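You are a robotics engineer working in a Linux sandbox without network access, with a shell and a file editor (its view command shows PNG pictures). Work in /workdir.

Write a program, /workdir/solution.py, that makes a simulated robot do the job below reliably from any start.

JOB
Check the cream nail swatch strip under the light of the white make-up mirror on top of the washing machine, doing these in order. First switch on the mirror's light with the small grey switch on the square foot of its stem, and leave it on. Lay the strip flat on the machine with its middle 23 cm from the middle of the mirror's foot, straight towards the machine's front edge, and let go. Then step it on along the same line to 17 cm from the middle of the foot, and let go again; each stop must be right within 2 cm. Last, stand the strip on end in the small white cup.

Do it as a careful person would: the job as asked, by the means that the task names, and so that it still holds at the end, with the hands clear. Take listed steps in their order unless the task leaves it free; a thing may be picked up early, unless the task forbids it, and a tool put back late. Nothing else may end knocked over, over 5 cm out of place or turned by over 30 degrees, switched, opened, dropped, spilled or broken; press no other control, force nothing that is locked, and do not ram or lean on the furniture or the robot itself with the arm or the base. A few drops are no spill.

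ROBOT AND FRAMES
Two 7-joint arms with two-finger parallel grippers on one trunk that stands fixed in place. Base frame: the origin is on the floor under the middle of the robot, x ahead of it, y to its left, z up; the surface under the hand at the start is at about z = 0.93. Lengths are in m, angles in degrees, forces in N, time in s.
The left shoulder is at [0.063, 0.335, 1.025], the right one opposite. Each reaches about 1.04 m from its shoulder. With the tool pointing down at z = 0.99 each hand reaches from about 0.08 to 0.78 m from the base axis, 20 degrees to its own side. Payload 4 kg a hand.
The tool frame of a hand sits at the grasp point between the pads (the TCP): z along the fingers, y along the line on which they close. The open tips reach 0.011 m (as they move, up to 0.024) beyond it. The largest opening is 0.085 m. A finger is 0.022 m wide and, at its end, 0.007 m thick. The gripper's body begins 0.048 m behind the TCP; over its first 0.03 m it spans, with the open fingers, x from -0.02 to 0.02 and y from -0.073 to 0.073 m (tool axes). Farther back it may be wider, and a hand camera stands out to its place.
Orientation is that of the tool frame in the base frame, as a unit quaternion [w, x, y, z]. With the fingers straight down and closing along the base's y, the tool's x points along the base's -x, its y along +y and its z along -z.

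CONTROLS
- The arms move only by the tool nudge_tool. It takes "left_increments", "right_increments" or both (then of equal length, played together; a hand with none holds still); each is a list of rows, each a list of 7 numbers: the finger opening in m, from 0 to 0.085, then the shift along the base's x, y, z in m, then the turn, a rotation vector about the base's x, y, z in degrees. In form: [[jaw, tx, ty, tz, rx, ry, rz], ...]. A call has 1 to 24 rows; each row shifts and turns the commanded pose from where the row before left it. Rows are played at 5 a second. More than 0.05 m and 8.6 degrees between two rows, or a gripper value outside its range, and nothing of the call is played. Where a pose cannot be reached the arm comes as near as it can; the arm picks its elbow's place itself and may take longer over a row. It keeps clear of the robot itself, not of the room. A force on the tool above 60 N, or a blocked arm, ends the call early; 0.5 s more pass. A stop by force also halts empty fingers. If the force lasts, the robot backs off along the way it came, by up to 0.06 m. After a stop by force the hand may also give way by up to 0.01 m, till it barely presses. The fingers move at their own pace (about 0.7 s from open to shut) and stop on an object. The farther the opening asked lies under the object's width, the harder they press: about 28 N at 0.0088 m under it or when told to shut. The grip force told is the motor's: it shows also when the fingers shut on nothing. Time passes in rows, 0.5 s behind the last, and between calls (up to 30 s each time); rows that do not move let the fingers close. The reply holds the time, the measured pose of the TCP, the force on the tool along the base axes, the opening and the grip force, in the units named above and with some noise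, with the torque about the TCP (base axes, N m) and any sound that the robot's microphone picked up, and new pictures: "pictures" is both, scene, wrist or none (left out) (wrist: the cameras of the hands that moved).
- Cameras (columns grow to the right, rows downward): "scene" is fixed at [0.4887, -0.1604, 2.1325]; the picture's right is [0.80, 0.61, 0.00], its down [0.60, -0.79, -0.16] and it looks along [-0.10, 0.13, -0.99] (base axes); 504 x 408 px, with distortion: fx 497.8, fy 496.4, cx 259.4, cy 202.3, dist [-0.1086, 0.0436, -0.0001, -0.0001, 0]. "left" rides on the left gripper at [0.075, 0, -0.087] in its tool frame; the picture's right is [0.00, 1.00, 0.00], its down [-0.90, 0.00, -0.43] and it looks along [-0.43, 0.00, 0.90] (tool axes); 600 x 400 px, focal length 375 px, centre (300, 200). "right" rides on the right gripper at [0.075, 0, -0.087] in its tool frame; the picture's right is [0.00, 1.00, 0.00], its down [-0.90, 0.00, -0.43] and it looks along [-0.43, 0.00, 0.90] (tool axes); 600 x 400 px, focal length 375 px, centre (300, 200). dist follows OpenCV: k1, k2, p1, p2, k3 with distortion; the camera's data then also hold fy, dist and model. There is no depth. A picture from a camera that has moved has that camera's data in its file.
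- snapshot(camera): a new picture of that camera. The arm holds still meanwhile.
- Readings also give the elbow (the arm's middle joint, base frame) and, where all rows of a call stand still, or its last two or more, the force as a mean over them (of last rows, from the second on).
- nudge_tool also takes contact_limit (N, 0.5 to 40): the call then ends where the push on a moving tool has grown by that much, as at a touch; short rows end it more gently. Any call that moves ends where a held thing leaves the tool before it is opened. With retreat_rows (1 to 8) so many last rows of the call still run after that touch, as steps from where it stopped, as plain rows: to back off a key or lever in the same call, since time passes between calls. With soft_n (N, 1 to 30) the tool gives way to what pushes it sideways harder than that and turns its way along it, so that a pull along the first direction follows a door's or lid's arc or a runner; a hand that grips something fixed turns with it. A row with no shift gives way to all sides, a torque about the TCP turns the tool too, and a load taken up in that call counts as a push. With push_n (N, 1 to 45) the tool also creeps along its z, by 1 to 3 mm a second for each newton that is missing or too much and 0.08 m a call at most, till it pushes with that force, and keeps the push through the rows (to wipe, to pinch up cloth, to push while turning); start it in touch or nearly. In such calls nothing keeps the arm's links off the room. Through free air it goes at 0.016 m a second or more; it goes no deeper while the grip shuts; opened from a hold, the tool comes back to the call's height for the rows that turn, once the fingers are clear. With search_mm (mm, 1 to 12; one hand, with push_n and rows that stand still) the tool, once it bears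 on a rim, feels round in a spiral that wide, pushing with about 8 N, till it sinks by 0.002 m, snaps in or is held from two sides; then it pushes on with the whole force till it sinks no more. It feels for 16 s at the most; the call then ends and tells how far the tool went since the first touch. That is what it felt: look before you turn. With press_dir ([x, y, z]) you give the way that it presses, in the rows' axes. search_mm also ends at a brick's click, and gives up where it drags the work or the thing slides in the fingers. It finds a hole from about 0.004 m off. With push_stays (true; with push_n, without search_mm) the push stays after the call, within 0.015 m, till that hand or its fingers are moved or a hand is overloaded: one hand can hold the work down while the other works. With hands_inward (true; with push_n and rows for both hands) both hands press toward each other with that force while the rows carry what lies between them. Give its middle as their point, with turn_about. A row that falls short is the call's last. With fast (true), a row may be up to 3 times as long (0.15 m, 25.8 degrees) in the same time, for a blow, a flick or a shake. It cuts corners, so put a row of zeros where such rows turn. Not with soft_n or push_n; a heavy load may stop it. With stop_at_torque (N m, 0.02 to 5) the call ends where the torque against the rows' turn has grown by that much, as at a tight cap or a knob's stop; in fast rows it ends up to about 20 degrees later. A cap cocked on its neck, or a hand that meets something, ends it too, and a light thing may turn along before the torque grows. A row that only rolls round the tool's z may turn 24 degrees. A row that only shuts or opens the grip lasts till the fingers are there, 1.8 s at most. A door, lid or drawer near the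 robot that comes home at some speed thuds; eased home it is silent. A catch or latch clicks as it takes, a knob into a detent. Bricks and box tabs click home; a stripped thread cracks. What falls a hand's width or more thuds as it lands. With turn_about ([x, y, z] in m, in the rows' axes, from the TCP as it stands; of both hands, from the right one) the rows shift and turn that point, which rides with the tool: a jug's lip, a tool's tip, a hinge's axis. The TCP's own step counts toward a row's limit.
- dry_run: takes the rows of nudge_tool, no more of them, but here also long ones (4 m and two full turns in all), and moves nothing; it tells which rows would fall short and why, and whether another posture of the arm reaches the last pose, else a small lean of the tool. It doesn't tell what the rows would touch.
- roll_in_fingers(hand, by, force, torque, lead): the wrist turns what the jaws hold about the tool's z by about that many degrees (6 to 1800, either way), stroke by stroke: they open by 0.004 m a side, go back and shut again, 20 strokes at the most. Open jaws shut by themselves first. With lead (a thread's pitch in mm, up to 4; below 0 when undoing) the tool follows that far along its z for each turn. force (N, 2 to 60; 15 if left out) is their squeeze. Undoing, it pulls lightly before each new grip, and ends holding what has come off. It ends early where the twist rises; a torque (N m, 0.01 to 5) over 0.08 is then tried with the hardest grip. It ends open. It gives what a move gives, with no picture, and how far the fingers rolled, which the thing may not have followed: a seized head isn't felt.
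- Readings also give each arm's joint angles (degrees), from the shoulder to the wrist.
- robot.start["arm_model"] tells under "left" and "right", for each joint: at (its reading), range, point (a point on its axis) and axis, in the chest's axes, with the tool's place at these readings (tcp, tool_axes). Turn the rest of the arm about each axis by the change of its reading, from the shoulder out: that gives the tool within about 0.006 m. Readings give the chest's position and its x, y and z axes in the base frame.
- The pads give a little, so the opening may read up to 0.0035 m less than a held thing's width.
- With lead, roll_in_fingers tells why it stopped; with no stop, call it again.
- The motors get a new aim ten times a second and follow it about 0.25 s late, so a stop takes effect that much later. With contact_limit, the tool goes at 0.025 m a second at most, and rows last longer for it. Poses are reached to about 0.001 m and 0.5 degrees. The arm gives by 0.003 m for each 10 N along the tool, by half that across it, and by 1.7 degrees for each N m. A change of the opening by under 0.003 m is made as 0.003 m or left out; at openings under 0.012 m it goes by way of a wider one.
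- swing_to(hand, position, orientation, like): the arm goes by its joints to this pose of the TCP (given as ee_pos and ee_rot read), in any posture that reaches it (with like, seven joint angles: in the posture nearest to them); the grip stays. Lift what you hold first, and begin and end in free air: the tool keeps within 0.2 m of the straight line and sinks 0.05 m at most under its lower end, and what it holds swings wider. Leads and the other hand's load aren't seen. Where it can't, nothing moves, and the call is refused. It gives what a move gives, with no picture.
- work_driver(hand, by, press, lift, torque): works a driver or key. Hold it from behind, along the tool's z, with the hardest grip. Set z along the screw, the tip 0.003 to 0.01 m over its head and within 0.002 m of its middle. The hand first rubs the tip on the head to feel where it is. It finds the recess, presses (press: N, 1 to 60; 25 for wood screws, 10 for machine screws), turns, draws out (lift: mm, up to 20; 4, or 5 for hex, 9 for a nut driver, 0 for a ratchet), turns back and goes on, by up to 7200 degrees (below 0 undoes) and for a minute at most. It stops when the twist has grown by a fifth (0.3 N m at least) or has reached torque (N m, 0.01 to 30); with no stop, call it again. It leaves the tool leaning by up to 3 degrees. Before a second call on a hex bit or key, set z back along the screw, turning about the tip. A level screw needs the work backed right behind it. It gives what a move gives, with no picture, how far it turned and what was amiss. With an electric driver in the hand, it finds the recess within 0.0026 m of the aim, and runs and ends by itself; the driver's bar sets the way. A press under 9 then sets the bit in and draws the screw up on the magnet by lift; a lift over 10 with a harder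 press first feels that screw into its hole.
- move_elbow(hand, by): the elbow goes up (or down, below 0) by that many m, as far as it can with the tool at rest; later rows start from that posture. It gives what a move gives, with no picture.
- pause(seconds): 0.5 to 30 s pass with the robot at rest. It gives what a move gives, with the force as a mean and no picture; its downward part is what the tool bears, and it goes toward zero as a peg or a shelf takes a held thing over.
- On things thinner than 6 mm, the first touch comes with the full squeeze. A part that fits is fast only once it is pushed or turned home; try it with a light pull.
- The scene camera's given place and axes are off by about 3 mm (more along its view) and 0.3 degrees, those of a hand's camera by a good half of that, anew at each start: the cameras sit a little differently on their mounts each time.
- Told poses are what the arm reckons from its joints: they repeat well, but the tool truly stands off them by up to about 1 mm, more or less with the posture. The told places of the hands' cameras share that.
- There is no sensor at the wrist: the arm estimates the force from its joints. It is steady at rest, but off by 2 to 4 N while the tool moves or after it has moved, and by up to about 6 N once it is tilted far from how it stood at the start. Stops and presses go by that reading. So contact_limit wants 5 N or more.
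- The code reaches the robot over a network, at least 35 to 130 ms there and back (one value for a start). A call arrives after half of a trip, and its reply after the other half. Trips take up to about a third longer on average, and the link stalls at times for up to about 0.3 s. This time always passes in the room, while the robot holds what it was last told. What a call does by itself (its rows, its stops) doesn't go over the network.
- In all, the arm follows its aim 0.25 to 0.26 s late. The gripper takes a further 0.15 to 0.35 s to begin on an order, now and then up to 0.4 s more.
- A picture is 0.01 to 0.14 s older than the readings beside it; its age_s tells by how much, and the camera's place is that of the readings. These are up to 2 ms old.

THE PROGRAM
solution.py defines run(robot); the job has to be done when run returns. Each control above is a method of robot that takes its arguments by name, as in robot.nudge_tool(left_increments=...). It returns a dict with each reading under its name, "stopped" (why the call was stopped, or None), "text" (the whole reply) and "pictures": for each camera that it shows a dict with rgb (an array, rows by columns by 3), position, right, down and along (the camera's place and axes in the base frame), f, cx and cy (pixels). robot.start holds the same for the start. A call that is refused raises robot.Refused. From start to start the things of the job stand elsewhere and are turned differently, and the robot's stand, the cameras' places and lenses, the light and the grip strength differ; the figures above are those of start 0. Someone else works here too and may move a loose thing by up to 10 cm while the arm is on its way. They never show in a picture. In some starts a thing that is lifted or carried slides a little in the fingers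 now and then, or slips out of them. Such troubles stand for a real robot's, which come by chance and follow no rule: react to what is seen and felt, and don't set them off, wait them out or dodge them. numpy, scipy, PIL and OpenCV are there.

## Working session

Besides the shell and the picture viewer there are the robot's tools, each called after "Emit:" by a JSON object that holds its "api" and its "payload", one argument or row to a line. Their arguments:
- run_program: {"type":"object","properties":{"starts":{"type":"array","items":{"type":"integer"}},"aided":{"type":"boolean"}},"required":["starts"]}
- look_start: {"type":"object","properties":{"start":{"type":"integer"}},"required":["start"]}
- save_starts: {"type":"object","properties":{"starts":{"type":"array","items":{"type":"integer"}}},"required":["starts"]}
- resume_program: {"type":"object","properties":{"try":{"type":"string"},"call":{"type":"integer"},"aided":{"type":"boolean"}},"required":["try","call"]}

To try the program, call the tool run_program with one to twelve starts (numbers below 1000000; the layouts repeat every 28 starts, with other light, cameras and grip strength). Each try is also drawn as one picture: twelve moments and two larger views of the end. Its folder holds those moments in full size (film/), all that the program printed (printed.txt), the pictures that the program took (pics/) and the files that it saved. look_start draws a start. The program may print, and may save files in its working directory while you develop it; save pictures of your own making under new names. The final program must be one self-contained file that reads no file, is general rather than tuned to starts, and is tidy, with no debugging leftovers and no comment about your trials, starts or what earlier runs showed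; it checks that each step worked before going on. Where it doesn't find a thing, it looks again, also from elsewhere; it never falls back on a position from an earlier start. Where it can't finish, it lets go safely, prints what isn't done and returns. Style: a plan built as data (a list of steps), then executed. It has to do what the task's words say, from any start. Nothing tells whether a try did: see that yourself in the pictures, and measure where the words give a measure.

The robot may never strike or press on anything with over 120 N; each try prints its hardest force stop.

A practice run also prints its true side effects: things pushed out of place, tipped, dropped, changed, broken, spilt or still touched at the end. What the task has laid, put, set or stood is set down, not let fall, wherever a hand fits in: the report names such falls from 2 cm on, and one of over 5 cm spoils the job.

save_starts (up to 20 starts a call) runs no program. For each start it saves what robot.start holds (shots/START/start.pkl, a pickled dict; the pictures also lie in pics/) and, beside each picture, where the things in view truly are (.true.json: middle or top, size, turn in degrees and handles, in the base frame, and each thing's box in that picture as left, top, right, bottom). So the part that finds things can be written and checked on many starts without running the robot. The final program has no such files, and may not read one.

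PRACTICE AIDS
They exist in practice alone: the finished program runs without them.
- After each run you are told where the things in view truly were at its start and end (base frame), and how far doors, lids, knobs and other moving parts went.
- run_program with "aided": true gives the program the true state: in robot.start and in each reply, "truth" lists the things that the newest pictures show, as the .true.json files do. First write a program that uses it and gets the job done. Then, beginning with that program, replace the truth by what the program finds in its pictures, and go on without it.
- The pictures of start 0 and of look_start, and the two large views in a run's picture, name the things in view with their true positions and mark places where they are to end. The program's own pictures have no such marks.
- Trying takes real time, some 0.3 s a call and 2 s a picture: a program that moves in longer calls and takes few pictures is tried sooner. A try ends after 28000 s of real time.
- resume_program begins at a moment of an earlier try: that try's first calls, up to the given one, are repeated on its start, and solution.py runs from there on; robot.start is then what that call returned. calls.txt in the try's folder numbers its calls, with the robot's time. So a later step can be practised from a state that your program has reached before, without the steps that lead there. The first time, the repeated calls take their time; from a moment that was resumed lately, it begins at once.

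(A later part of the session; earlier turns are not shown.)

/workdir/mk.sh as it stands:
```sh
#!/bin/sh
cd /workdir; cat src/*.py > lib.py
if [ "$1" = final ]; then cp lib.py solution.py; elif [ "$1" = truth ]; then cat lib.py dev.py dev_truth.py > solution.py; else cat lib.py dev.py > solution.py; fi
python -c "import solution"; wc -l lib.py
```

```bash
cd /workdir && cat src/5_job.py && cat dev.py
```

```text
# --------------------------------------------------------------- the robot

# Joint angles at which either arm is out of the other's way and of the scene camera's.
PARKED = np.radians([15, -17, 28, 101, 3, 80, 23])
PARKED_ROOM = {"left": block(-0.1, 0.42, 0.34, 0.6, 1.1, 1.6, 0.02, 0.08),
               "right": block(-0.1, 0.42, -0.6, -0.34, 1.1, 1.6, 0.02, 0.08)}
# Stances from which a hand's camera can search the machine's top.
LOOKOUTS = [(hand, np.r_[0.36, side * y, 1.22, np.radians([side * azimuth, lean, 0])])
            for hand, side in (("right", -1), ("left", 1))
            for y, azimuth, lean in ((0.2, 0, 20), (0.24, 0, 45), (0.2, -15, 60))]


class Body:
    """The robot's controls, and what is known of its state."""

    def __init__(self, robot):
        self.robot = robot
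        self.readings = dict(robot.start)
        self.arms = {hand: Arm(robot.start, hand) for hand in HANDS}
        self.stances = {hand: stance_near(self.pose(hand), np.zeros(6)) for hand in HANDS}
        self.openings = dict.fromkeys(HANDS, WIDE)
        self.heard = None

    def call(self, control, **arguments):
        try:
            reply = getattr(self.robot, control)(**arguments)
        except self.robot.Refused as refusal:
            raise Setback(f"{control} was refused: {refusal}") from refusal
        self.readings.update(reply)
        self.heard = reply.get("heard")
        return reply

    def posture(self, hand):
        return np.radians(self.readings[f"{hand}_joint angles"])

    def pose(self, hand):
        w, x, y, z = self.readings[f"{hand}_ee_rot"]
        return frame(self.readings[f"{hand}_ee_pos"], Rotation.from_quat([x, y, z, w]).as_matrix())

    def width(self, hand):
        return self.readings[f"{hand}_gripper_width"]

    def holds(self, hand):
        return self.openings[hand] == SHUT and self.width(hand) > 0.007

    def grip(self, hand, opening):
        if opening != self.openings[hand]:
            self.openings[hand] = opening
            self.call("nudge_tool", **{f"{hand}_increments": [[opening] + [0.0] * 6] * 2})

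    def move(self, hand, goal, bend=(0, 0, 0), step=0.035, touch=None):
        """Move towards a stance, with touch only until that force; returns why it stopped."""
        stances = path(self.stances[hand], goal, np.array(bend), step, 0.12)
        poses = tool_pose(stances)
        steps = difference(poses[:-1], poses[1:])
        rows = columns(self.openings[hand], *steps.T[:3], *np.degrees(steps.T[3:]))
        guard = {"contact_limit": touch} if touch else {}
        for part in np.array_split(rows, (len(rows) + 23) // 24):
            stopped = self.call("nudge_tool", **{f"{hand}_increments": part.tolist()}, **guard)["stopped"]
            if stopped:
                break
        pose = self.pose(hand)
        misses = np.linalg.norm(difference(pose[None], poses) * POSE_SCALE, axis=1)
        if not stopped and misses[-1] < (0.02 if touch else 0.005):
            self.stances[hand] = goal
            return None
        self.stances[hand] = stance_near(pose, stances[np.argmin(misses)])
        return stopped or "the arm fell short"

    def go(self, hand, goal, **manner):
        """Move to a stance through what should be free air."""
        stopped = self.move(hand, goal, **manner)
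        if stopped:
            raise Setback(stopped)

    def swing(self, hand, posture):
        pose = self.arms[hand].forward(posture[None])[0][0]
        x, y, z, w = Rotation.from_matrix(pose[:3, :3]).as_quat().tolist()
        stopped = self.call("swing_to", hand=hand, position=pose[:3, 3].tolist(),
                            orientation=[w, x, y, z], like=np.degrees(posture).tolist())["stopped"]
        self.stances[hand] = stance_near(self.pose(hand) if stopped else pose, np.zeros(6))
        if stopped:
            raise Setback(stopped)

    def view(self, camera):
        """A new picture in which the robot's own arms are masked."""
        view = View(self.call("snapshot", camera=camera)["pictures"][camera])
        for hand, arm in self.arms.items():
            centres, radii = arm.spheres(self.posture(hand)[None], min(self.width(hand), WIDE))
            view.hide_spheres(centres[0], radii + 0.002)
        return view


# ----------------------------------------------------------------- the job

class Worker(Body):
    """Keeps track of the things on the machine and works on them."""

    def __init__(self, robot):
        super().__init__(robot)
        self.places = {}
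        self.lost = set(SHAPES)     # things whose places can't be trusted
        self.measured = set()       # things whose places were taken from close by
        self.marks = {}             # places as the less exact scene camera sees them
        self.doubted = []           # (thing, place) that a close look didn't bear out
        self.parked = set()
        self.held = None            # the strip's frame in the tool's
        self.taken_at = None        # the stance at which the strip was picked up
        self.setbacks = 0           # within the present step

    # Looking

    def find(self, view, name, around=None, shunned=()):
        """The place of a thing in a view, anywhere or around a place; None if it isn't there."""
        bounds = np.array([0.15, 0.6, -0.28, 0.28])
        if name != "machine":
            bounds = np.repeat(self.places["machine"][:2], 2) + (-0.01, 0.63, -0.38, 0.33)
        if around is not None:
            bounds = np.clip(square(around, 0.13), bounds[[0, 0, 2, 2]], bounds[[1, 1, 3, 3]])
        shunned = [*shunned, *(self.places[other] for other in {"pot", "cup"} - {name} - self.lost)]
        return next((s.place for s in sightings(view, SHAPES[name], bounds)
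                     if all(apart(s.place, other) > 0.03 for other in shunned)), None)

    def view(self, camera, of=None):
        """A new picture with the arms masked, and for a close one what else is in the way."""
        view = super().view(camera)
        for hand in HANDS:
            if self.held is not None and self.holds(hand):
                view.hide_hull(carried(self.pose(hand) @ self.held, *HULLS["strip"]))
        if of not in (None, "mirror"):
            self.mask(view, "mirror")
        return view

    def mask(self, view, name):
        """Hide a thing that stands in the way of seeing others."""
        if name not in self.lost:
            for points in HULLS.get(name, ()):
                view.hide_hull(carried(standing(self.places[name]), points))

    def has_left(self, view, name, place, leeway):
        """Whether a view shows that a thing is no longer at a place."""
        there = settle(view, SHAPES[name], place)
        found = self.find(view, name, place) if there.seen > 0.6 else None
        if found is not None:
            return apart(found, place) > leeway
        return there.seen > 0.35 and there.fit < 0.4 * min(there.seen / 0.6, 1)

    def lose(self, name):
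        self.lost.add(name)
        self.measured.discard(name)
        self.marks.pop(name, None)

    def look(self, camera):
        """Notice in a new picture what has moved, and search it for what is lost."""
        view, scene = self.view(camera), camera == "scene"
        for name in SHAPES:
            if scene and name != "machine" and name not in self.lost:
                mark, leeway = (self.marks[name], 0.006) if name in self.marks else (self.places[name], 0.02)
                if self.has_left(view, name, mark, leeway):
                    self.lose(name)
            if name in self.lost and (name != "strip" or self.held is None):
                doubted = [place for thing, place in self.doubted if scene and thing == name]
                place = self.find(view, name, shunned=doubted)
                if place is not None:
                    self.places[name] = place
                    self.lost.remove(name)
                    if scene:
                        self.marks[name] = place
            if "machine" in self.lost:
                break
            self.mask(view, name)

    def locate(self, *names):
        """Bring the places up to date, looking from elsewhere until these things are found."""
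        wanted = {"machine", *names}
        self.look("scene")
        if wanted & self.lost and len(self.parked) < 2:
            self.park(*HANDS)
            self.look("scene")
        for hand, stance in LOOKOUTS:
            if wanted & self.lost:
                self.travel(hand, Leg(stance[None], WIDE, bends=True))
                self.look(hand)
        if wanted & self.lost:
            self.doubted.clear()
            raise Setback("not found: " + ", ".join(sorted(wanted & self.lost)))

    def inspect(self, hand, name):
        """Measure a thing's place with the camera of a hand that is over it."""
        view = self.view(hand, of=name)
        place = self.find(view, name, self.places[name])
        if place is None:
            self.doubted.append((name, self.places[name]))
            self.lose(name)
            raise Setback(f"the {name} isn't where it was expected")
        if apart(place, self.marks.get(name, place)) > 0.02:
            del self.marks[name]
        self.places[name] = place
        self.lost.discard(name)
        self.measured.add(name)
        return view

    def sees_strip_in_cup(self, camera):
        return bool(sightings(self.view(camera), STRIP_END, square(self.places["cup"], 0.04)))

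    # Getting about

    def solids(self, hand):
        """What the arm has to keep clear of, with the other arm parked."""
        solids = [(name, solid._replace(pose=standing(self.places[name]) @ solid.pose))
                  for name in SOLIDS if name in self.places for solid in SOLIDS[name]]
        return solids + [("robot", POLE)] + [("robot", PARKED_ROOM[h]) for h in HANDS if h != hand]

    def costs(self, hand, legs, costs):
        return try_route(self.arms[hand], self.solids(hand), self.posture(hand),
                         self.stances[hand], legs, costs)

    def travel(self, hand, leg, **manner):
        """Go a leg by the best way round what stands in between."""
        self.park(*(other for other in HANDS if other != hand))
        cost, _, bend = try_leg(self.arms[hand], self.solids(hand), self.posture(hand)[None],
                                self.stances[hand][None], leg)
        if not np.isfinite(cost[0]):
            raise Setback("there is no free way")
        self.parked.discard(hand)
        self.go(hand, leg.goal[0], bend=bend[0], **manner)

    def park(self, *hands):
        for hand in hands:
            if hand in self.parked:
                continue
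            if self.places:
                home = stance_near(self.arms[hand].forward(PARKED[None])[0][0], np.zeros(6))
                with contextlib.suppress(Setback):
                    self.travel(hand, Leg(home[None], self.width(hand), bends=True))
            self.swing(hand, PARKED)
            self.parked.add(hand)

    def choose(self, route, options, hands=HANDS, **supposed):
        """The hand and the option (as one row) that go a route best; None if none can."""
        values, costs = options
        # After a setback other options get their turn.
        costs = costs + np.random.default_rng(self.setbacks).random(len(costs)) * 0.2 * self.setbacks
        least, choice = np.inf, None
        for part in np.array_split(np.argsort(costs), 1 + len(costs) // 160):
            legs = route({**self.places, **supposed}, values[part])
            for hand in hands if costs[part[0]] < least else ():
                totals = self.costs(hand, legs, costs[part])
                if totals.min() < least:
                    least, choice = totals.min(), (hand, values[part[totals.argmin()], None])
        return choice

    def survey(self, name, route, options, hands=HANDS):
        """Bring a hand over a thing and measure its place; returns the hand and its route."""
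        for _ in range(4):
            choice = self.choose(route, options, hands)
            if choice is None:
                raise Setback(f"there is no way to the {name}")
            hand, option = choice
            self.travel(hand, route(self.places, option)[0])
            if self.held is None:
                self.grip(hand, WIDE)
            self.inspect(hand, name)
            legs = route(self.places, option)
            settled = np.abs((legs[0].goal[0] - self.stances[hand]) * POSE_SCALE).max() < 0.025
            if settled and np.isfinite(self.costs(hand, legs[1:], np.zeros(1))[0]):
                return hand, legs
        raise Setback(f"the {name} can't be got in reach")

    def approach(self, name, route, options, hands=HANDS):
        """Survey a thing, go close over it and see that it is still there."""
        for _ in range(3):
            hand, legs = self.survey(name, route, options, hands)
            if self.held is None:
                self.grip(hand, legs[1].opening)
            self.go(hand, legs[1].goal[0], touch=10)
            if not self.has_left(self.view(hand, of=name), name, self.places[name], 0.006):
                return hand, legs
            self.go(hand, legs[0].goal[0])
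            self.locate(name)
        raise Setback(f"the {name} doesn't stay in one place")

    # Handling the strip

    def lower(self, hand, leg, touch):
        """Go down a leg until something is felt; returns how far that was above its end."""
        self.move(hand, leg.goal[0], step=0.003, touch=touch)
        return self.stances[hand][2] - leg.goal[0, 2]

    def pick(self, hand, take, lift):
        if self.lower(hand, take, 8) > 0.003:
            raise Setback("a finger met something beside the strip")
        self.grip(hand, SHUT)
        self.lose("strip")
        if abs(self.width(hand) - STRIP[1]) > 0.005:
            raise Setback("the fingers didn't close on the strip's sides")
        self.held, self.taken_at = lift.held[0], take.goal[0]
        self.go(hand, lift.goal[0], step=0.01)

    def set_down(self, hand, put, *retreat):
        """Lower the strip until it rests, let go and draw back."""
        above = self.stances[hand]
        early = self.lower(hand, put._replace(goal=moved(put.goal, -0.002)), 7) > 0.016
        if not self.holds(hand):
            raise Setback("the strip slipped out of the fingers")
        if early:
            self.go(hand, above, step=0.01)
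            raise Setback("the strip met something on its way down")
        self.grip(hand, put.opening)
        self.held = None
        for leg in retreat:
            self.go(hand, leg.goal[0], step=0.015)

    def shift_strip(self, place):
        """Take the strip, lay it down at a place and measure where it lies."""
        self.places["stop"] = place
        hand, (_, _, take, lift, carry, *put_down) = self.approach("strip", lay_route, LAY_OPTIONS)
        self.pick(hand, take, lift)
        self.travel(hand, carry)
        self.set_down(hand, *put_down)
        self.grip(hand, WIDE)
        self.places["strip"] = place
        self.inspect(hand, "strip")

    def withdraw(self):
        """Put back what is held, let go and park the arms."""
        for hand in HANDS:
            if self.holds(hand) and self.held is not None:
                with contextlib.suppress(Setback):
                    self.travel(hand, Leg(moved(self.taken_at, LIFT)[None], STRIP[1], self.held[None], True))
                self.move(hand, moved(self.stances[hand], TOP - self.stances[hand][2]), step=0.004, touch=7)
            if self.holds(hand):
                self.grip(hand, min(WIDE, self.width(hand) + 0.016))
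            if self.stances[hand][2] < TOP + 0.1:
                self.move(hand, moved(self.stances[hand], LIFT), step=0.01)
                self.move(hand, hover(self.stances[hand]))
        self.held = None
        self.park(*HANDS)

    # The steps

    def switch_on(self):
        self.locate("mirror")
        for force in (12, 25, 40):
            hand, (watch, above, touch) = self.approach("mirror", press_route, PRESS_OPTIONS)
            self.lower(hand, touch._replace(goal=moved(touch.goal, -0.008 - 0.0003 * force)), force)
            clicked = "click" in str(self.heard)
            self.go(hand, above.goal[0], step=0.01)
            self.go(hand, watch.goal[0])
            self.grip(hand, WIDE)
            lit = ring_is_lit(self.inspect(hand, "mirror"), self.places["mirror"])
            if lit or (lit is None and clicked):
                return
        raise Setback("the light doesn't come on")

    def stop(self, distance):
        """The place that far from the middle of the foot, towards the front edge."""
        self.locate("mirror")
        if "mirror" not in self.measured:
            self.survey("mirror", press_route, PRESS_OPTIONS)
        yaw = self.places["machine"][2]
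        return np.r_[self.places["mirror"][:2] - distance * heading(yaw), yaw]

    def lay(self, distance):
        stop = self.stop(distance)
        if "strip" in self.lost:
            self.locate("strip")
        self.shift_strip(stop)
        miss = apart(self.places["strip"], self.stop(distance))
        if miss > 0.01:
            raise Setback(f"the strip lies {100 * miss:.1f} cm off its stop")

    def make_room(self):
        """Turn the strip where it lies if it can't be taken to the cup as it is."""
        for spin in np.radians([0, 30, -30, 60, -60, 90]):
            place = self.places["strip"] + (0, 0, spin)
            if self.choose(cup_route, CUP_OPTIONS, strip=place):
                if spin:
                    self.shift_strip(place)
                return

    def stand_in_cup(self):
        if self.setbacks and "cup" in self.places and self.sees_strip_in_cup("scene"):
            return
        self.locate("strip", "cup")
        self.make_room()
        hand, (_, _, take, lift, *_) = self.approach("strip", cup_route, CUP_OPTIONS)
        self.pick(hand, take, lift)
        self.look("scene")
        _, (_, _, *put_down) = self.approach(
            "cup", lambda places, options: insert_route(places, options, self.held),
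            INSERT_OPTIONS, [hand])
        self.set_down(hand, *put_down)
        seen = self.sees_strip_in_cup(hand)
        self.park(hand)
        if not self.sees_strip_in_cup("scene") and not seen:
            raise Setback("the strip isn't seen in the cup")


Step = namedtuple("Step", "words action arguments")

PLAN = [
    Step("switch on the mirror's light", Worker.switch_on, ()),
    Step("lay the strip 23 cm from the mirror's foot", Worker.lay, (0.23,)),
    Step("step the strip on to 17 cm from the mirror's foot", Worker.lay, (0.17,)),
    Step("stand the strip on end in the cup", Worker.stand_in_cup, ()),
]
ATTEMPTS = 6


def carry_out(worker, step):
    """Try a step until it has worked, starting afresh after each setback."""
    for worker.setbacks in range(ATTEMPTS):
        try:
            step.action(worker, *step.arguments)
            return True
        except Setback as setback:
            print(f"Setback while trying to {step.words}: {setback}")
            with contextlib.suppress(Setback):
                worker.withdraw()
    return False


def run(robot):
    worker = Worker(robot)
    with contextlib.suppress(Setback):
        worker.park(*HANDS)
    for index, step in enumerate(PLAN):
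        if not carry_out(worker, step):
            print("Not done: " + "; ".join(left.words for left in PLAN[index:]))
            return
        print(f"Done: {step.words}")


# ---- development only
import pickle, time, traceback, builtins
_run = run
np.set_printoptions(precision=4, suppress=True, linewidth=200)
LOG = []
W = {}
OUT = []
def note(*a): OUT.append(' '.join(str(x) for x in a))
def print(*a): note(*a); builtins.print(str(a[0]).replace('Setback while trying to ', 'SB ')[:150]) if not str(a[0]).startswith('Done') else None
def _truth(reply):
    T = {t['name']: t for t in reply.get('truth', [])}
    out = {}
    if 'mirror light switch' in T: out['mirror'] = np.array(T['mirror light switch']['pivot'][:2]) - [.037, -.033]
    for k, n in (('strip', 'nail swatch'), ('cup', 'rinsing cup'), ('pot', 'gel polish pot')):
        if n in T: out[k] = np.array(T[n]['centre'])
    return T, out
_call = Body.call
def call(self, control, **a):
    W['w'] = self; W['n'] = W.get('n', 0) + 1
    r = _call(self, control, **a)
    if control == 'snapshot':
        T, out = _truth(r); W['T'] = out
        p = dict(r['pictures'][a['camera']]); p['rgb'] = cv2.imencode('.png', p['rgb'])[1]
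        LOG.append(dict(n=W['n'], camera=a['camera'], picture=p, T=T, truth=out, readings={k: v for k, v in self.readings.items() if k not in ('pictures', 'truth', 'arm_model')},
                        places=dict(self.places), held=self.held, stack=[f.name for f in traceback.extract_stack()[-9:-1]]))
        s = T.get('nail swatch')
        note(f"  {W['n']} snap {a['camera']}", {k: v.round(3).tolist() for k, v in out.items()}, s and (s['yaw'], s['tilt']))
    else:
        h = a.get('hand') or ('left' if 'left_increments' in a else 'right')
        note(f"  {W['n']} t{r['t']} {control[:5]} {h[0]} {r[h + '_ee_pos']} q{np.round(r[h + '_joint angles']).astype(int).tolist()} w{r[h + '_gripper_width']} F{r[h + '_wrist_force']}", r.get('heard') or '', (r['stopped'] or '')[:110])
    return r
Body.call = call
def _wrap(name, show):
    f = getattr(Worker, name)
    def g(self, *a, **k):
        t = time.process_time(); r = f(self, *a, **k); note(f'  -> {name} {time.process_time() - t:.1f}s', show(self, r, *a)); return r
    setattr(Worker, name, g)
def _err(w, n): return f"{n} {w.places[n][:2].round(3)} {np.degrees(w.places[n][2]):.1f}" + (f" e{((w.places[n][:2] - W['T'][n][:2]) * 1000).round(1)}" if n in W['T'] else '')
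_wrap('choose', lambda w, r, *a: r)
_wrap('has_left', lambda w, r, v, n, *a: (n, bool(r)))
_wrap('lower', lambda w, r, *a: round(r, 4))
_wrap('sees_strip_in_cup', lambda w, r, *a: r)
_wrap('inspect', lambda w, r, h, n, *a: _err(w, n) + (f' lit {ring_is_lit(r, w.places[n])}' if n == 'mirror' else ''))
_wrap('look', lambda w, r, *a: (' | '.join(_err(w, n) for n in w.places if n != 'stop'), w.lost))
def run(robot):
    try: _run(robot)
    except Exception: note(traceback.format_exc()); traceback.print_exc()
    pickle.dump(LOG, open('log.pkl', 'wb')); open('dev.txt', 'w').write('\n'.join(OUT) + '\n')
```

```bash
cd /workdir && ./mk.sh && ls runs && cat tr.py p3.py e3.py L.py
```

```text
1086 lib.py
003_start0
004_start0
005_start0
006_start0
006_start1
006_start3
006_start4
007_start13
007_start16
007_start17
007_start18
007_start2
007_start22
import sys,glob,re
from L import *
# changes of the truth between pictures, in short
for run in sys.argv[1:]:
  last=None
  for e in log(run):
    if last is None or e['start']!=last['start']: print('\n'+e['start'],end=': '); P={}
    for k,v in e['truth'].items():
        if k in P and np.linalg.norm(P[k][:2]-v[:2])>.004 and (k!='strip' or (e['held'] is None and 'lose' )):
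            if k!='strip' or (v[2]<.94 and 'stop' not in e['places']) or (v[2]<.94 and apart(v,e['places']['stop'])>.01): print(f"[{e['n']} {e['stack'][-4]} {k} moved {((v-P[k])[:2]*1000).round()}]",end=' ')
        P[k]=v
    last=e
print()
import sys,pickle,time,json
from lib import *
from multiprocessing import Pool
np.set_printoptions(precision=2,suppress=True,linewidth=200)
def world(s):
    T={}
    for c in ['scene','left','right']:
        for t in json.load(open(f'shots/{s}/pics/000_{c}.true.json'))['things']: T[t['name']]=t
    P=dict(machine=np.r_[np.array(T['washer top']['top'][:2])-[.323,0],0],mirror=np.r_[np.array(T['mirror light switch']['pivot'][:2])-[.037,-.033],0])
    for k,n in (('strip','nail swatch'),('cup','rinsing cup'),('pot','gel polish pot')):
        if n in T: P[k]=np.r_[T[n]['centre'][:2],0]
    return P
class R: pass
def worker(s):
    r=R(); r.start=pickle.load(open(f'shots/{s}/start.pkl','rb')); w=Worker(r); w.places=world(s)
    for h in HANDS:
        w.readings[h+'_joint angles']=np.degrees(PARKED); w.stances[h]=stance_near(w.arms[h].forward(PARKED[None])[0][0],np.zeros(6))
    return w
def cost(w,route,opts,**k):
    c=w.choose(route,opts,**k)
    if c is None: return None
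    return f"{c[0][0]} {w.costs(c[0],route({**w.places,**k},c[1]),np.zeros(1))[0]:.2f} {c[1][0]}"
def job(s):
    w=worker(s); m=w.places['mirror']; t=time.time(); line=f'{s:2d}'
    for n,route,o,k in(('press',press_route,PRESS_OPTIONS,{}),('lay',lay_route,LAY_OPTIONS,dict(stop=m-[.23,0,0])),('step',lay_route,LAY_OPTIONS,dict(strip=m-[.23,0,0],stop=m-[.17,0,0])),('cup',cup_route,CUP_OPTIONS,dict(strip=m-[.17,0,0]))):
        line+=f' | {n} {cost(w,route,o,**k)}'
    return line+f' {time.time()-t:.0f}s'
if __name__=='__main__':
    with Pool(2) as p:
        for l in p.imap(job,[int(x) for x in sys.argv[1:]] or range(28)): print(' '.join(l.split()),flush=True)
from L import *
import sys
np.set_printoptions(precision=2,suppress=True,linewidth=220)
tiles=[]; st={}
def target(e):
    if e['camera']=='scene' or 'inspect' not in e['stack']: return None
    if e['held'] is not None: return 'cup'
    return 'mirror' if ('switch_on' in e['stack'] or 'stop' in e['stack']) else 'strip'
if __name__=='__main__':
  only=sys.argv[1]
  for e in log(*sys.argv[2:]):
    name=target(e)
    if name is None or only not in (name,'all') or name not in e['truth']: continue
    v=view(e); t=e['truth'][name]; sh=SHAPES[name]
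    if name!='mirror' and 'mirror' in e['places']:
        for pts in HULLS['mirror']: v.hide_hull(carried(standing(e['places']['mirror']),pts))
    S=[settle(v,sh,p) for p in likely_places(v,sh,square(e['places'][name],.13))]
    good=[s for s in S if apart(s.place,t)<.006]; bad=[s for s in S if apart(s.place,t)>=.006 and believable(v,sh,s)]
    g=max(good,key=lambda s:s.fit,default=None); b=max(bad,key=lambda s:s.fit+s.weakest/2,default=None)
    f=lambda s:'-' if s is None else f"{((s.place[:2]-t[:2])*1000).round(1)} {np.degrees(s.place[2]):.1f} fit {s.fit:.2f} w {s.weakest:.2f} seen {s.seen:.2f} {believable(v,sh,s)}"
    ok=g is not None and believable(v,sh,g) and (b is None or b.fit+b.weakest/2<g.fit+g.weakest/2-.1)
    if g: st.setdefault(name,[]).append([g.fit,g.weakest,g.seen,apart(g.place,t)*1000,b.fit if b else 0])
    if not ok:
        print(e['id'],name,f(g),'|',f(b)); im=bgr(v,True)
        for s,c in((g,(0,255,0)),(b,(0,0,255))):
            if s: draw(v,carried(standing(s.place),sh.edges[:,:3]),im,c)
        tiles.append(label(im,e['id']))
  for k,a in st.items(): print(k,len(a),'fit, weakest, seen, err, false\n',np.percentile(a,[0,5,50,95,100],axis=0))
  if tiles: sheet(tiles[:12],3)
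import pickle,sys,glob,cv2,numpy as np
from lib import *
ST=pickle.load(open('shots/0/start.pkl','rb')); ARMS={h:Arm(ST,h) for h in HANDS}
def log(*runs):
    out=[]
    for run in runs:
        for d in sorted(glob.glob(f'runs/{int(run):03d}_*/log.pkl')):
            L=pickle.load(open(d,'rb')); s=d.split('start')[1].split('/')[0]
            for e in L:
                if 'mirror light switch' in e['T']: e['truth']['mirror']=np.array(e['T']['mirror light switch']['pivot'][:2])-[.037,-.033]
            for e in L: e['run']=int(run); e['start']=s; e['id']=f"{run}/{s}:{e['n']}"
            out+=L
    return out
def pic(e):
    p=dict(e['picture']); p['rgb']=cv2.imdecode(p['rgb'],1); return p
def view(e):
    v=View(pic(e)); r=e['readings']
    for h,a in ARMS.items():
        c,rad=a.spheres(np.radians([r[h+'_joint angles']]),min(r[h+'_gripper_width'],WIDE)); v.hide_spheres(c[0],rad+.002)
    return v
def draw(v,pts,im,col=(0,255,0),k=1):
    u,w,d=v.project(pts)
    for a,b in zip(u,w):
        if abs(a)<5000 and abs(b)<5000: cv2.circle(im,(int(round((a+.5)*k-.5)),int(round((b+.5)*k-.5))),0 if k==1 else 1,col,-1)
def bgr(v,mask=False):
    im=np.ascontiguousarray(v.camera['rgb'][:,:,::-1])
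    if mask: im[(v.clear>0)!=(cv2.erode(v.clear,None)>0)]=(255,0,255)
    return im
def sheet(tiles,cols,out='m1.png'):
    h=max(t.shape[0] for t in tiles); w=max(t.shape[1] for t in tiles)
    tiles=[np.pad(t,((0,h-t.shape[0]),(0,w-t.shape[1]),(0,0))) for t in tiles]; tiles+=[tiles[0]*0]*(-len(tiles)%cols)
    cv2.imwrite(out,np.vstack([np.hstack(tiles[i:i+cols]) for i in range(0,len(tiles),cols)]))
def label(im,t): cv2.putText(im,str(t),(3,14),0,.45,(0,0,255)); return im

def ortho(v,place,z,xr,yr,res=0.0002):
    xs=np.arange(*xr,res); ys=np.arange(*yr,res)[::-1]
    P=columns(xs[None,:],ys[:,None],z)
    return v.sample(P@standing(place)[:3,:3].T+standing(place)[:3,3],v.light,v.yellow)
def show(a,xr,yr,res=0.0002,pc=(1,99)):
    lo,hi=np.percentile(a,pc); im=cv2.cvtColor(np.uint8(np.clip((a-lo)/(hi-lo),0,1)*255),cv2.COLOR_GRAY2BGR)
    for x in np.arange(-.1,.1,.01):
        for y in np.arange(-.1,.1,.01):
            cv2.circle(im,(int(round((x-xr[0])/res)),int(round((yr[1]-y)/res))),2 if abs(x*y)<1e-9 else 1,(0,0,255),-1)
    return im
```

Emit:
{"api": "run_program", "payload": {
  "starts": [0,13,21,5],
  "aided": true
}}

```text
start 0: the program ran to its end; ended at 173 s after 84 calls; force stops 0; side effects: none; picture: runs/008_start0/film.png
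truly, at the start (base frame, m): mirror light switch middle [0.7, -0.114, 0.958], turned to -0.0 degrees (shut 0.0, open 24.0); nail swatch middle [0.368, -0.072, 0.937], turned 90.0 degrees; washer top top [0.625, -0.025, 0.93], turned -90.0 degrees; rinsing cup middle [0.507, 0.134, 0.968], turned 37.0 degrees; make-up mirror head middle [0.663, -0.055, 1.13], turned to 0.0 degrees (shut 0.0, open 60.0); washer soap drawer middle [0.377, 0.191, 0.85], slid to 0.0 (shut 0.0, open 0.2); washer power button middle [0.294, -0.205, 0.84], slid to -0.0 (shut 0.0, open 0.002); gel polish pot middle [0.57, -0.283, 0.939], turned 0.0 degrees; washer program dial middle [0.286, -0.02, 0.856], turned to -0.0 degrees (shut 0.0, open 315.0); make-up mirror lid middle [0.633, -0.117, 0.956], turned to -0.0 degrees (shut 0.0, open 92.0); washer start button middle [0.294, -0.31, 0.84], slid to -0.0 (shut 0.0, open 0.002); make-up mirror middle [0.663, -0.081, 1.03], turned 0.0 degrees
truly, at the end (base frame, m): mirror light switch middle [0.7, -0.112, 0.958], turned to 24.0 degrees (shut 0.0, open 24.0); nail swatch middle [0.506, 0.133, 0.989], turned -69.0 degrees; washer top top [0.625, -0.025, 0.93], turned -90.0 degrees; rinsing cup middle [0.507, 0.134, 0.968], turned 37.0 degrees; lint screen middle [0.45, -0.54, 0.954], turned 0.0 degrees; dryer water tank middle [0.368, -0.482, 0.848], slid to 0.0 (shut 0.0, open 0.2); gel polish pot middle [0.57, -0.283, 0.939], turned 0.0 degrees; washer soap drawer middle [0.377, 0.191, 0.85], slid to 0.0 (shut 0.0, open 0.2); water heater dial middle [0.435, 0.748, 0.96], turned to 90.0 degrees (shut 0.0, open 180.0); dryer program dial middle [0.286, -0.695, 0.856], turned to -0.0 degrees (shut 0.0, open 315.0)
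truly, parts that move: mirror light switch turns from 0 (shut) to 24 (open) degrees: -0 at the start, -0 to 24 on the way, 24 at the end; make-up mirror head turns from 0 (shut) to 60 (open) degrees: 0 at the start, 0 to 0 on the way, 0 at the end; washer soap drawer slides from 0 (shut) to 200 (open) mm: 0 at the start, 0 to 0 on the way, 0 at the end; washer power button slides from 0 (shut) to 2 (open) mm: -0 at the start, -0 to -0 on the way, -0 at the end; washer program dial turns from 0 (shut) to 315 (open) degrees: -0 at the start, -0 to -0 on the way, -0 at the end; make-up mirror lid turns from 0 (shut) to 92 (open) degrees: -0 at the start, -0 to -0 on the way, -0 at the end; washer start button slides from 0 (shut) to 2 (open) mm: -0 at the start, -0 to -0 on the way, -0 at the end; water heater dial turns from 0 (shut) to 180 (open) degrees: 90 at the start, 90 to 90 on the way, 90 at the end

start 13: the program ran to its end; ended at 189 s after 83 calls; force stops 0; side effects: none; picture: runs/008_start13/film.png
truly, at the start (base frame, m): mirror light switch middle [0.684, -0.096, 0.958], turned to -0.0 degrees (shut 0.0, open 24.0); nail swatch middle [0.633, -0.155, 0.937], turned 90.0 degrees; washer top top [0.675, -0.025, 0.93], turned -90.0 degrees; rinsing cup middle [0.436, 0.208, 0.968], turned 159.0 degrees; make-up mirror head middle [0.647, -0.037, 1.13], turned to 0.0 degrees (shut 0.0, open 60.0); washer power button middle [0.344, -0.205, 0.84], slid to -0.0 (shut 0.0, open 0.002); washer soap drawer middle [0.427, 0.191, 0.85], slid to 0.0 (shut 0.0, open 0.2); washer program dial middle [0.336, -0.02, 0.856], turned to -0.0 degrees (shut 0.0, open 315.0); make-up mirror lid middle [0.617, -0.099, 0.956], turned to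 -0.0 degrees (shut 0.0, open 92.0); washer start button middle [0.344, -0.31, 0.84], slid to -0.0 (shut 0.0, open 0.002); make-up mirror middle [0.647, -0.063, 1.03], turned 0.0 degrees
truly, at the end (base frame, m): mirror light switch middle [0.684, -0.094, 0.958], turned to 24.0 degrees (shut 0.0, open 24.0); nail swatch middle [0.435, 0.207, 0.989], turned 130.0 degrees; washer top top [0.675, -0.025, 0.93], turned -90.0 degrees; rinsing cup middle [0.436, 0.208, 0.968], turned 159.0 degrees; lint screen middle [0.5, -0.54, 0.954], turned 0.0 degrees; dryer water tank middle [0.418, -0.482, 0.848], slid to 0.0 (shut 0.0, open 0.2); lint ball middle [0.47, -0.7, 0.935], turned 150.0 degrees; washer soap drawer middle [0.427, 0.191, 0.85], slid to 0.0 (shut 0.0, open 0.2); lint ball middle [0.44, -0.74, 0.935], turned 0.0 degrees; dryer program dial middle [0.336, -0.695, 0.856], turned to -0.0 degrees (shut 0.0, open 315.0); water heater dial middle [0.485, 0.748, 0.96], turned to 90.0 degrees (shut 0.0, open 180.0)
truly, parts that move: mirror light switch turns from 0 (shut) to 24 (open) degrees: -0 at the start, -0 to 24 on the way, 24 at the end; make-up mirror head turns from 0 (shut) to 60 (open) degrees: 0 at the start, 0 to 0 on the way, 0 at the end; washer power button slides from 0 (shut) to 2 (open) mm: -0 at the start, -0 to -0 on the way, -0 at the end; washer soap drawer slides from 0 (shut) to 200 (open) mm: 0 at the start, 0 to 0 on the way, 0 at the end; washer program dial turns from 0 (shut) to 315 (open) degrees: -0 at the start, -0 to -0 on the way, -0 at the end; make-up mirror lid turns from 0 (shut) to 92 (open) degrees: -0 at the start, -0 to -0 on the way, -0 at the end; washer start button slides from 0 (shut) to 2 (open) mm: -0 at the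 start, -0 to -0 on the way, -0 at the end; water heater dial turns from 0 (shut) to 180 (open) degrees: 90 at the start, 90 to 90 on the way, 90 at the end

start 21: the program ran to its end; ended at 284 s after 118 calls; force stops 0; side effects: none; picture: runs/008_start21/film.png
truly, at the start (base frame, m): mirror light switch middle [0.695, 0.08, 0.958], turned to -0.0 degrees (shut 0.0, open 24.0); nail swatch middle [0.464, 0.032, 0.937], turned 90.0 degrees; washer top top [0.625, 0.025, 0.93], turned -90.0 degrees; rinsing cup middle [0.331, 0.151, 0.968], turned 91.0 degrees; make-up mirror head middle [0.658, 0.139, 1.13], turned to 0.0 degrees (shut 0.0, open 60.0); washer soap drawer middle [0.377, 0.241, 0.85], slid to 0.0 (shut 0.0, open 0.2); gel polish pot middle [0.519, -0.26, 0.939], turned 0.0 degrees; washer program dial middle [0.286, 0.03, 0.856], turned to -0.0 degrees (shut 0.0, open 315.0); make-up mirror lid middle [0.628, 0.077, 0.956], turned to -0.0 degrees (shut 0.0, open 92.0); washer power button middle [0.294, -0.155, 0.84], slid to -0.0 (shut 0.0, open 0.002); make-up mirror middle [0.658, 0.113, 1.03], turned 0.0 degrees; washer start button middle [0.294, -0.26, 0.84], slid to -0.0 (shut 0.0, open 0.002)
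truly, at the end (base frame, m): mirror light switch middle [0.695, 0.082, 0.958], turned to 24.0 degrees (shut 0.0, open 24.0); nail swatch middle [0.328, 0.156, 0.989], turned 30.0 degrees; washer top top [0.625, 0.025, 0.93], turned -90.0 degrees; rinsing cup middle [0.331, 0.151, 0.968], turned 92.0 degrees; lint screen middle [0.45, -0.49, 0.954], turned 0.0 degrees; dryer water tank middle [0.368, -0.432, 0.848], slid to 0.0 (shut 0.0, open 0.2); gel polish pot middle [0.519, -0.26, 0.939], turned 0.0 degrees; lint ball middle [0.42, -0.65, 0.935], turned 150.0 degrees; washer soap drawer middle [0.377, 0.241, 0.85], slid to 0.0 (shut 0.0, open 0.2); dryer program dial middle [0.286, -0.645, 0.856], turned to -0.0 degrees (shut 0.0, open 315.0); make-up mirror head middle [0.658, 0.139, 1.13], turned to 0.0 degrees (shut 0.0, open 60.0)
truly, parts that move: mirror light switch turns from 0 (shut) to 24 (open) degrees: -0 at the start, -0 to 24 on the way, 24 at the end; make-up mirror head turns from 0 (shut) to 60 (open) degrees: 0 at the start, 0 to 0 on the way, 0 at the end; washer soap drawer slides from 0 (shut) to 200 (open) mm: 0 at the start, 0 to 0 on the way, 0 at the end; washer program dial turns from 0 (shut) to 315 (open) degrees: -0 at the start, -0 to -0 on the way, -0 at the end; make-up mirror lid turns from 0 (shut) to 92 (open) degrees: -0 at the start, -0 to -0 on the way, -0 at the end; washer power button slides from 0 (shut) to 2 (open) mm: -0 at the start, -0 to -0 on the way, -0 at the end; washer start button slides from 0 (shut) to 2 (open) mm: -0 at the start, -0 to -0 on the way, -0 at the end; dryer water tank slides from 0 (shut) to 200 (open) mm: 0 at the start, 0 to 0 on the way, 0 at the end
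SB stand the strip on end in the cup: the strip isn't where it was expected

start 5: the program ran to its end; ended at 206 s after 85 calls; force stops 0; side effects: none; picture: runs/008_start5/film.png
truly, at the start (base frame, m): mirror light switch middle [0.708, 0.168, 0.958], turned to -0.0 degrees (shut 0.0, open 24.0); nail swatch middle [0.356, -0.311, 0.937], turned 90.0 degrees; washer top top [0.625, -0.025, 0.93], turned -90.0 degrees; rinsing cup middle [0.406, -0.065, 0.968], turned 93.0 degrees; washer soap drawer middle [0.377, 0.191, 0.85], slid to 0.0 (shut 0.0, open 0.2); make-up mirror head middle [0.671, 0.227, 1.13], turned to 0.0 degrees (shut 0.0, open 60.0); washer program dial middle [0.286, -0.02, 0.856], turned to -0.0 degrees (shut 0.0, open 315.0); gel polish pot middle [0.531, -0.31, 0.939], turned 0.0 degrees; washer power button middle [0.294, -0.205, 0.84], slid to -0.0 (shut 0.0, open 0.002); make-up mirror lid middle [0.641, 0.165, 0.956], turned to -0.0 degrees (shut 0.0, open 92.0); washer start button middle [0.294, -0.31, 0.84], slid to -0.0 (shut 0.0, open 0.002); make-up mirror middle [0.671, 0.201, 1.03], turned 0.0 degrees
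truly, at the end (base frame, m): mirror light switch middle [0.708, 0.17, 0.958], turned to 24.0 degrees (shut 0.0, open 24.0); nail swatch middle [0.407, -0.062, 0.989], turned -170.0 degrees; washer top top [0.625, -0.025, 0.93], turned -90.0 degrees; rinsing cup middle [0.406, -0.064, 0.968], turned 93.0 degrees; lint screen middle [0.45, -0.54, 0.954], turned 0.0 degrees; gel polish pot middle [0.531, -0.31, 0.939], turned 0.0 degrees; dryer water tank middle [0.368, -0.482, 0.848], slid to 0.0 (shut 0.0, open 0.2); washer soap drawer middle [0.377, 0.191, 0.85], slid to 0.0 (shut 0.0, open 0.2); make-up mirror head middle [0.671, 0.227, 1.13], turned to 0.0 degrees (shut 0.0, open 60.0); water heater dial middle [0.435, 0.748, 0.96], turned to 90.0 degrees (shut 0.0, open 180.0); dryer program dial middle [0.286, -0.695, 0.856], turned to -0.0 degrees (shut 0.0, open 315.0); make-up mirror lid middle [0.641, 0.165, 0.956], turned to -0.0 degrees (shut 0.0, open 92.0); make-up mirror middle [0.671, 0.201, 1.03], turned 0.0 degrees
truly, parts that move: mirror light switch turns from 0 (shut) to 24 (open) degrees: -0 at the start, -0 to 24 on the way, 24 at the end; washer soap drawer slides from 0 (shut) to 200 (open) mm: 0 at the start, 0 to 0 on the way, 0 at the end; make-up mirror head turns from 0 (shut) to 60 (open) degrees: 0 at the start, 0 to 0 on the way, 0 at the end; washer program dial turns from 0 (shut) to 315 (open) degrees: -0 at the start, -0 to -0 on the way, -0 at the end; washer power button slides from 0 (shut) to 2 (open) mm: -0 at the start, -0 to -0 on the way, -0 at the end; make-up mirror lid turns from 0 (shut) to 92 (open) degrees: -0 at the start, -0 to -0 on the way, -0 at the end; washer start button slides from 0 (shut) to 2 (open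) mm: -0 at the start, -0 to -0 on the way, -0 at the end; water heater dial turns from 0 (shut) to 180 (open) degrees: 90 at the start, 90 to 90 on the way, 90 at the end
```

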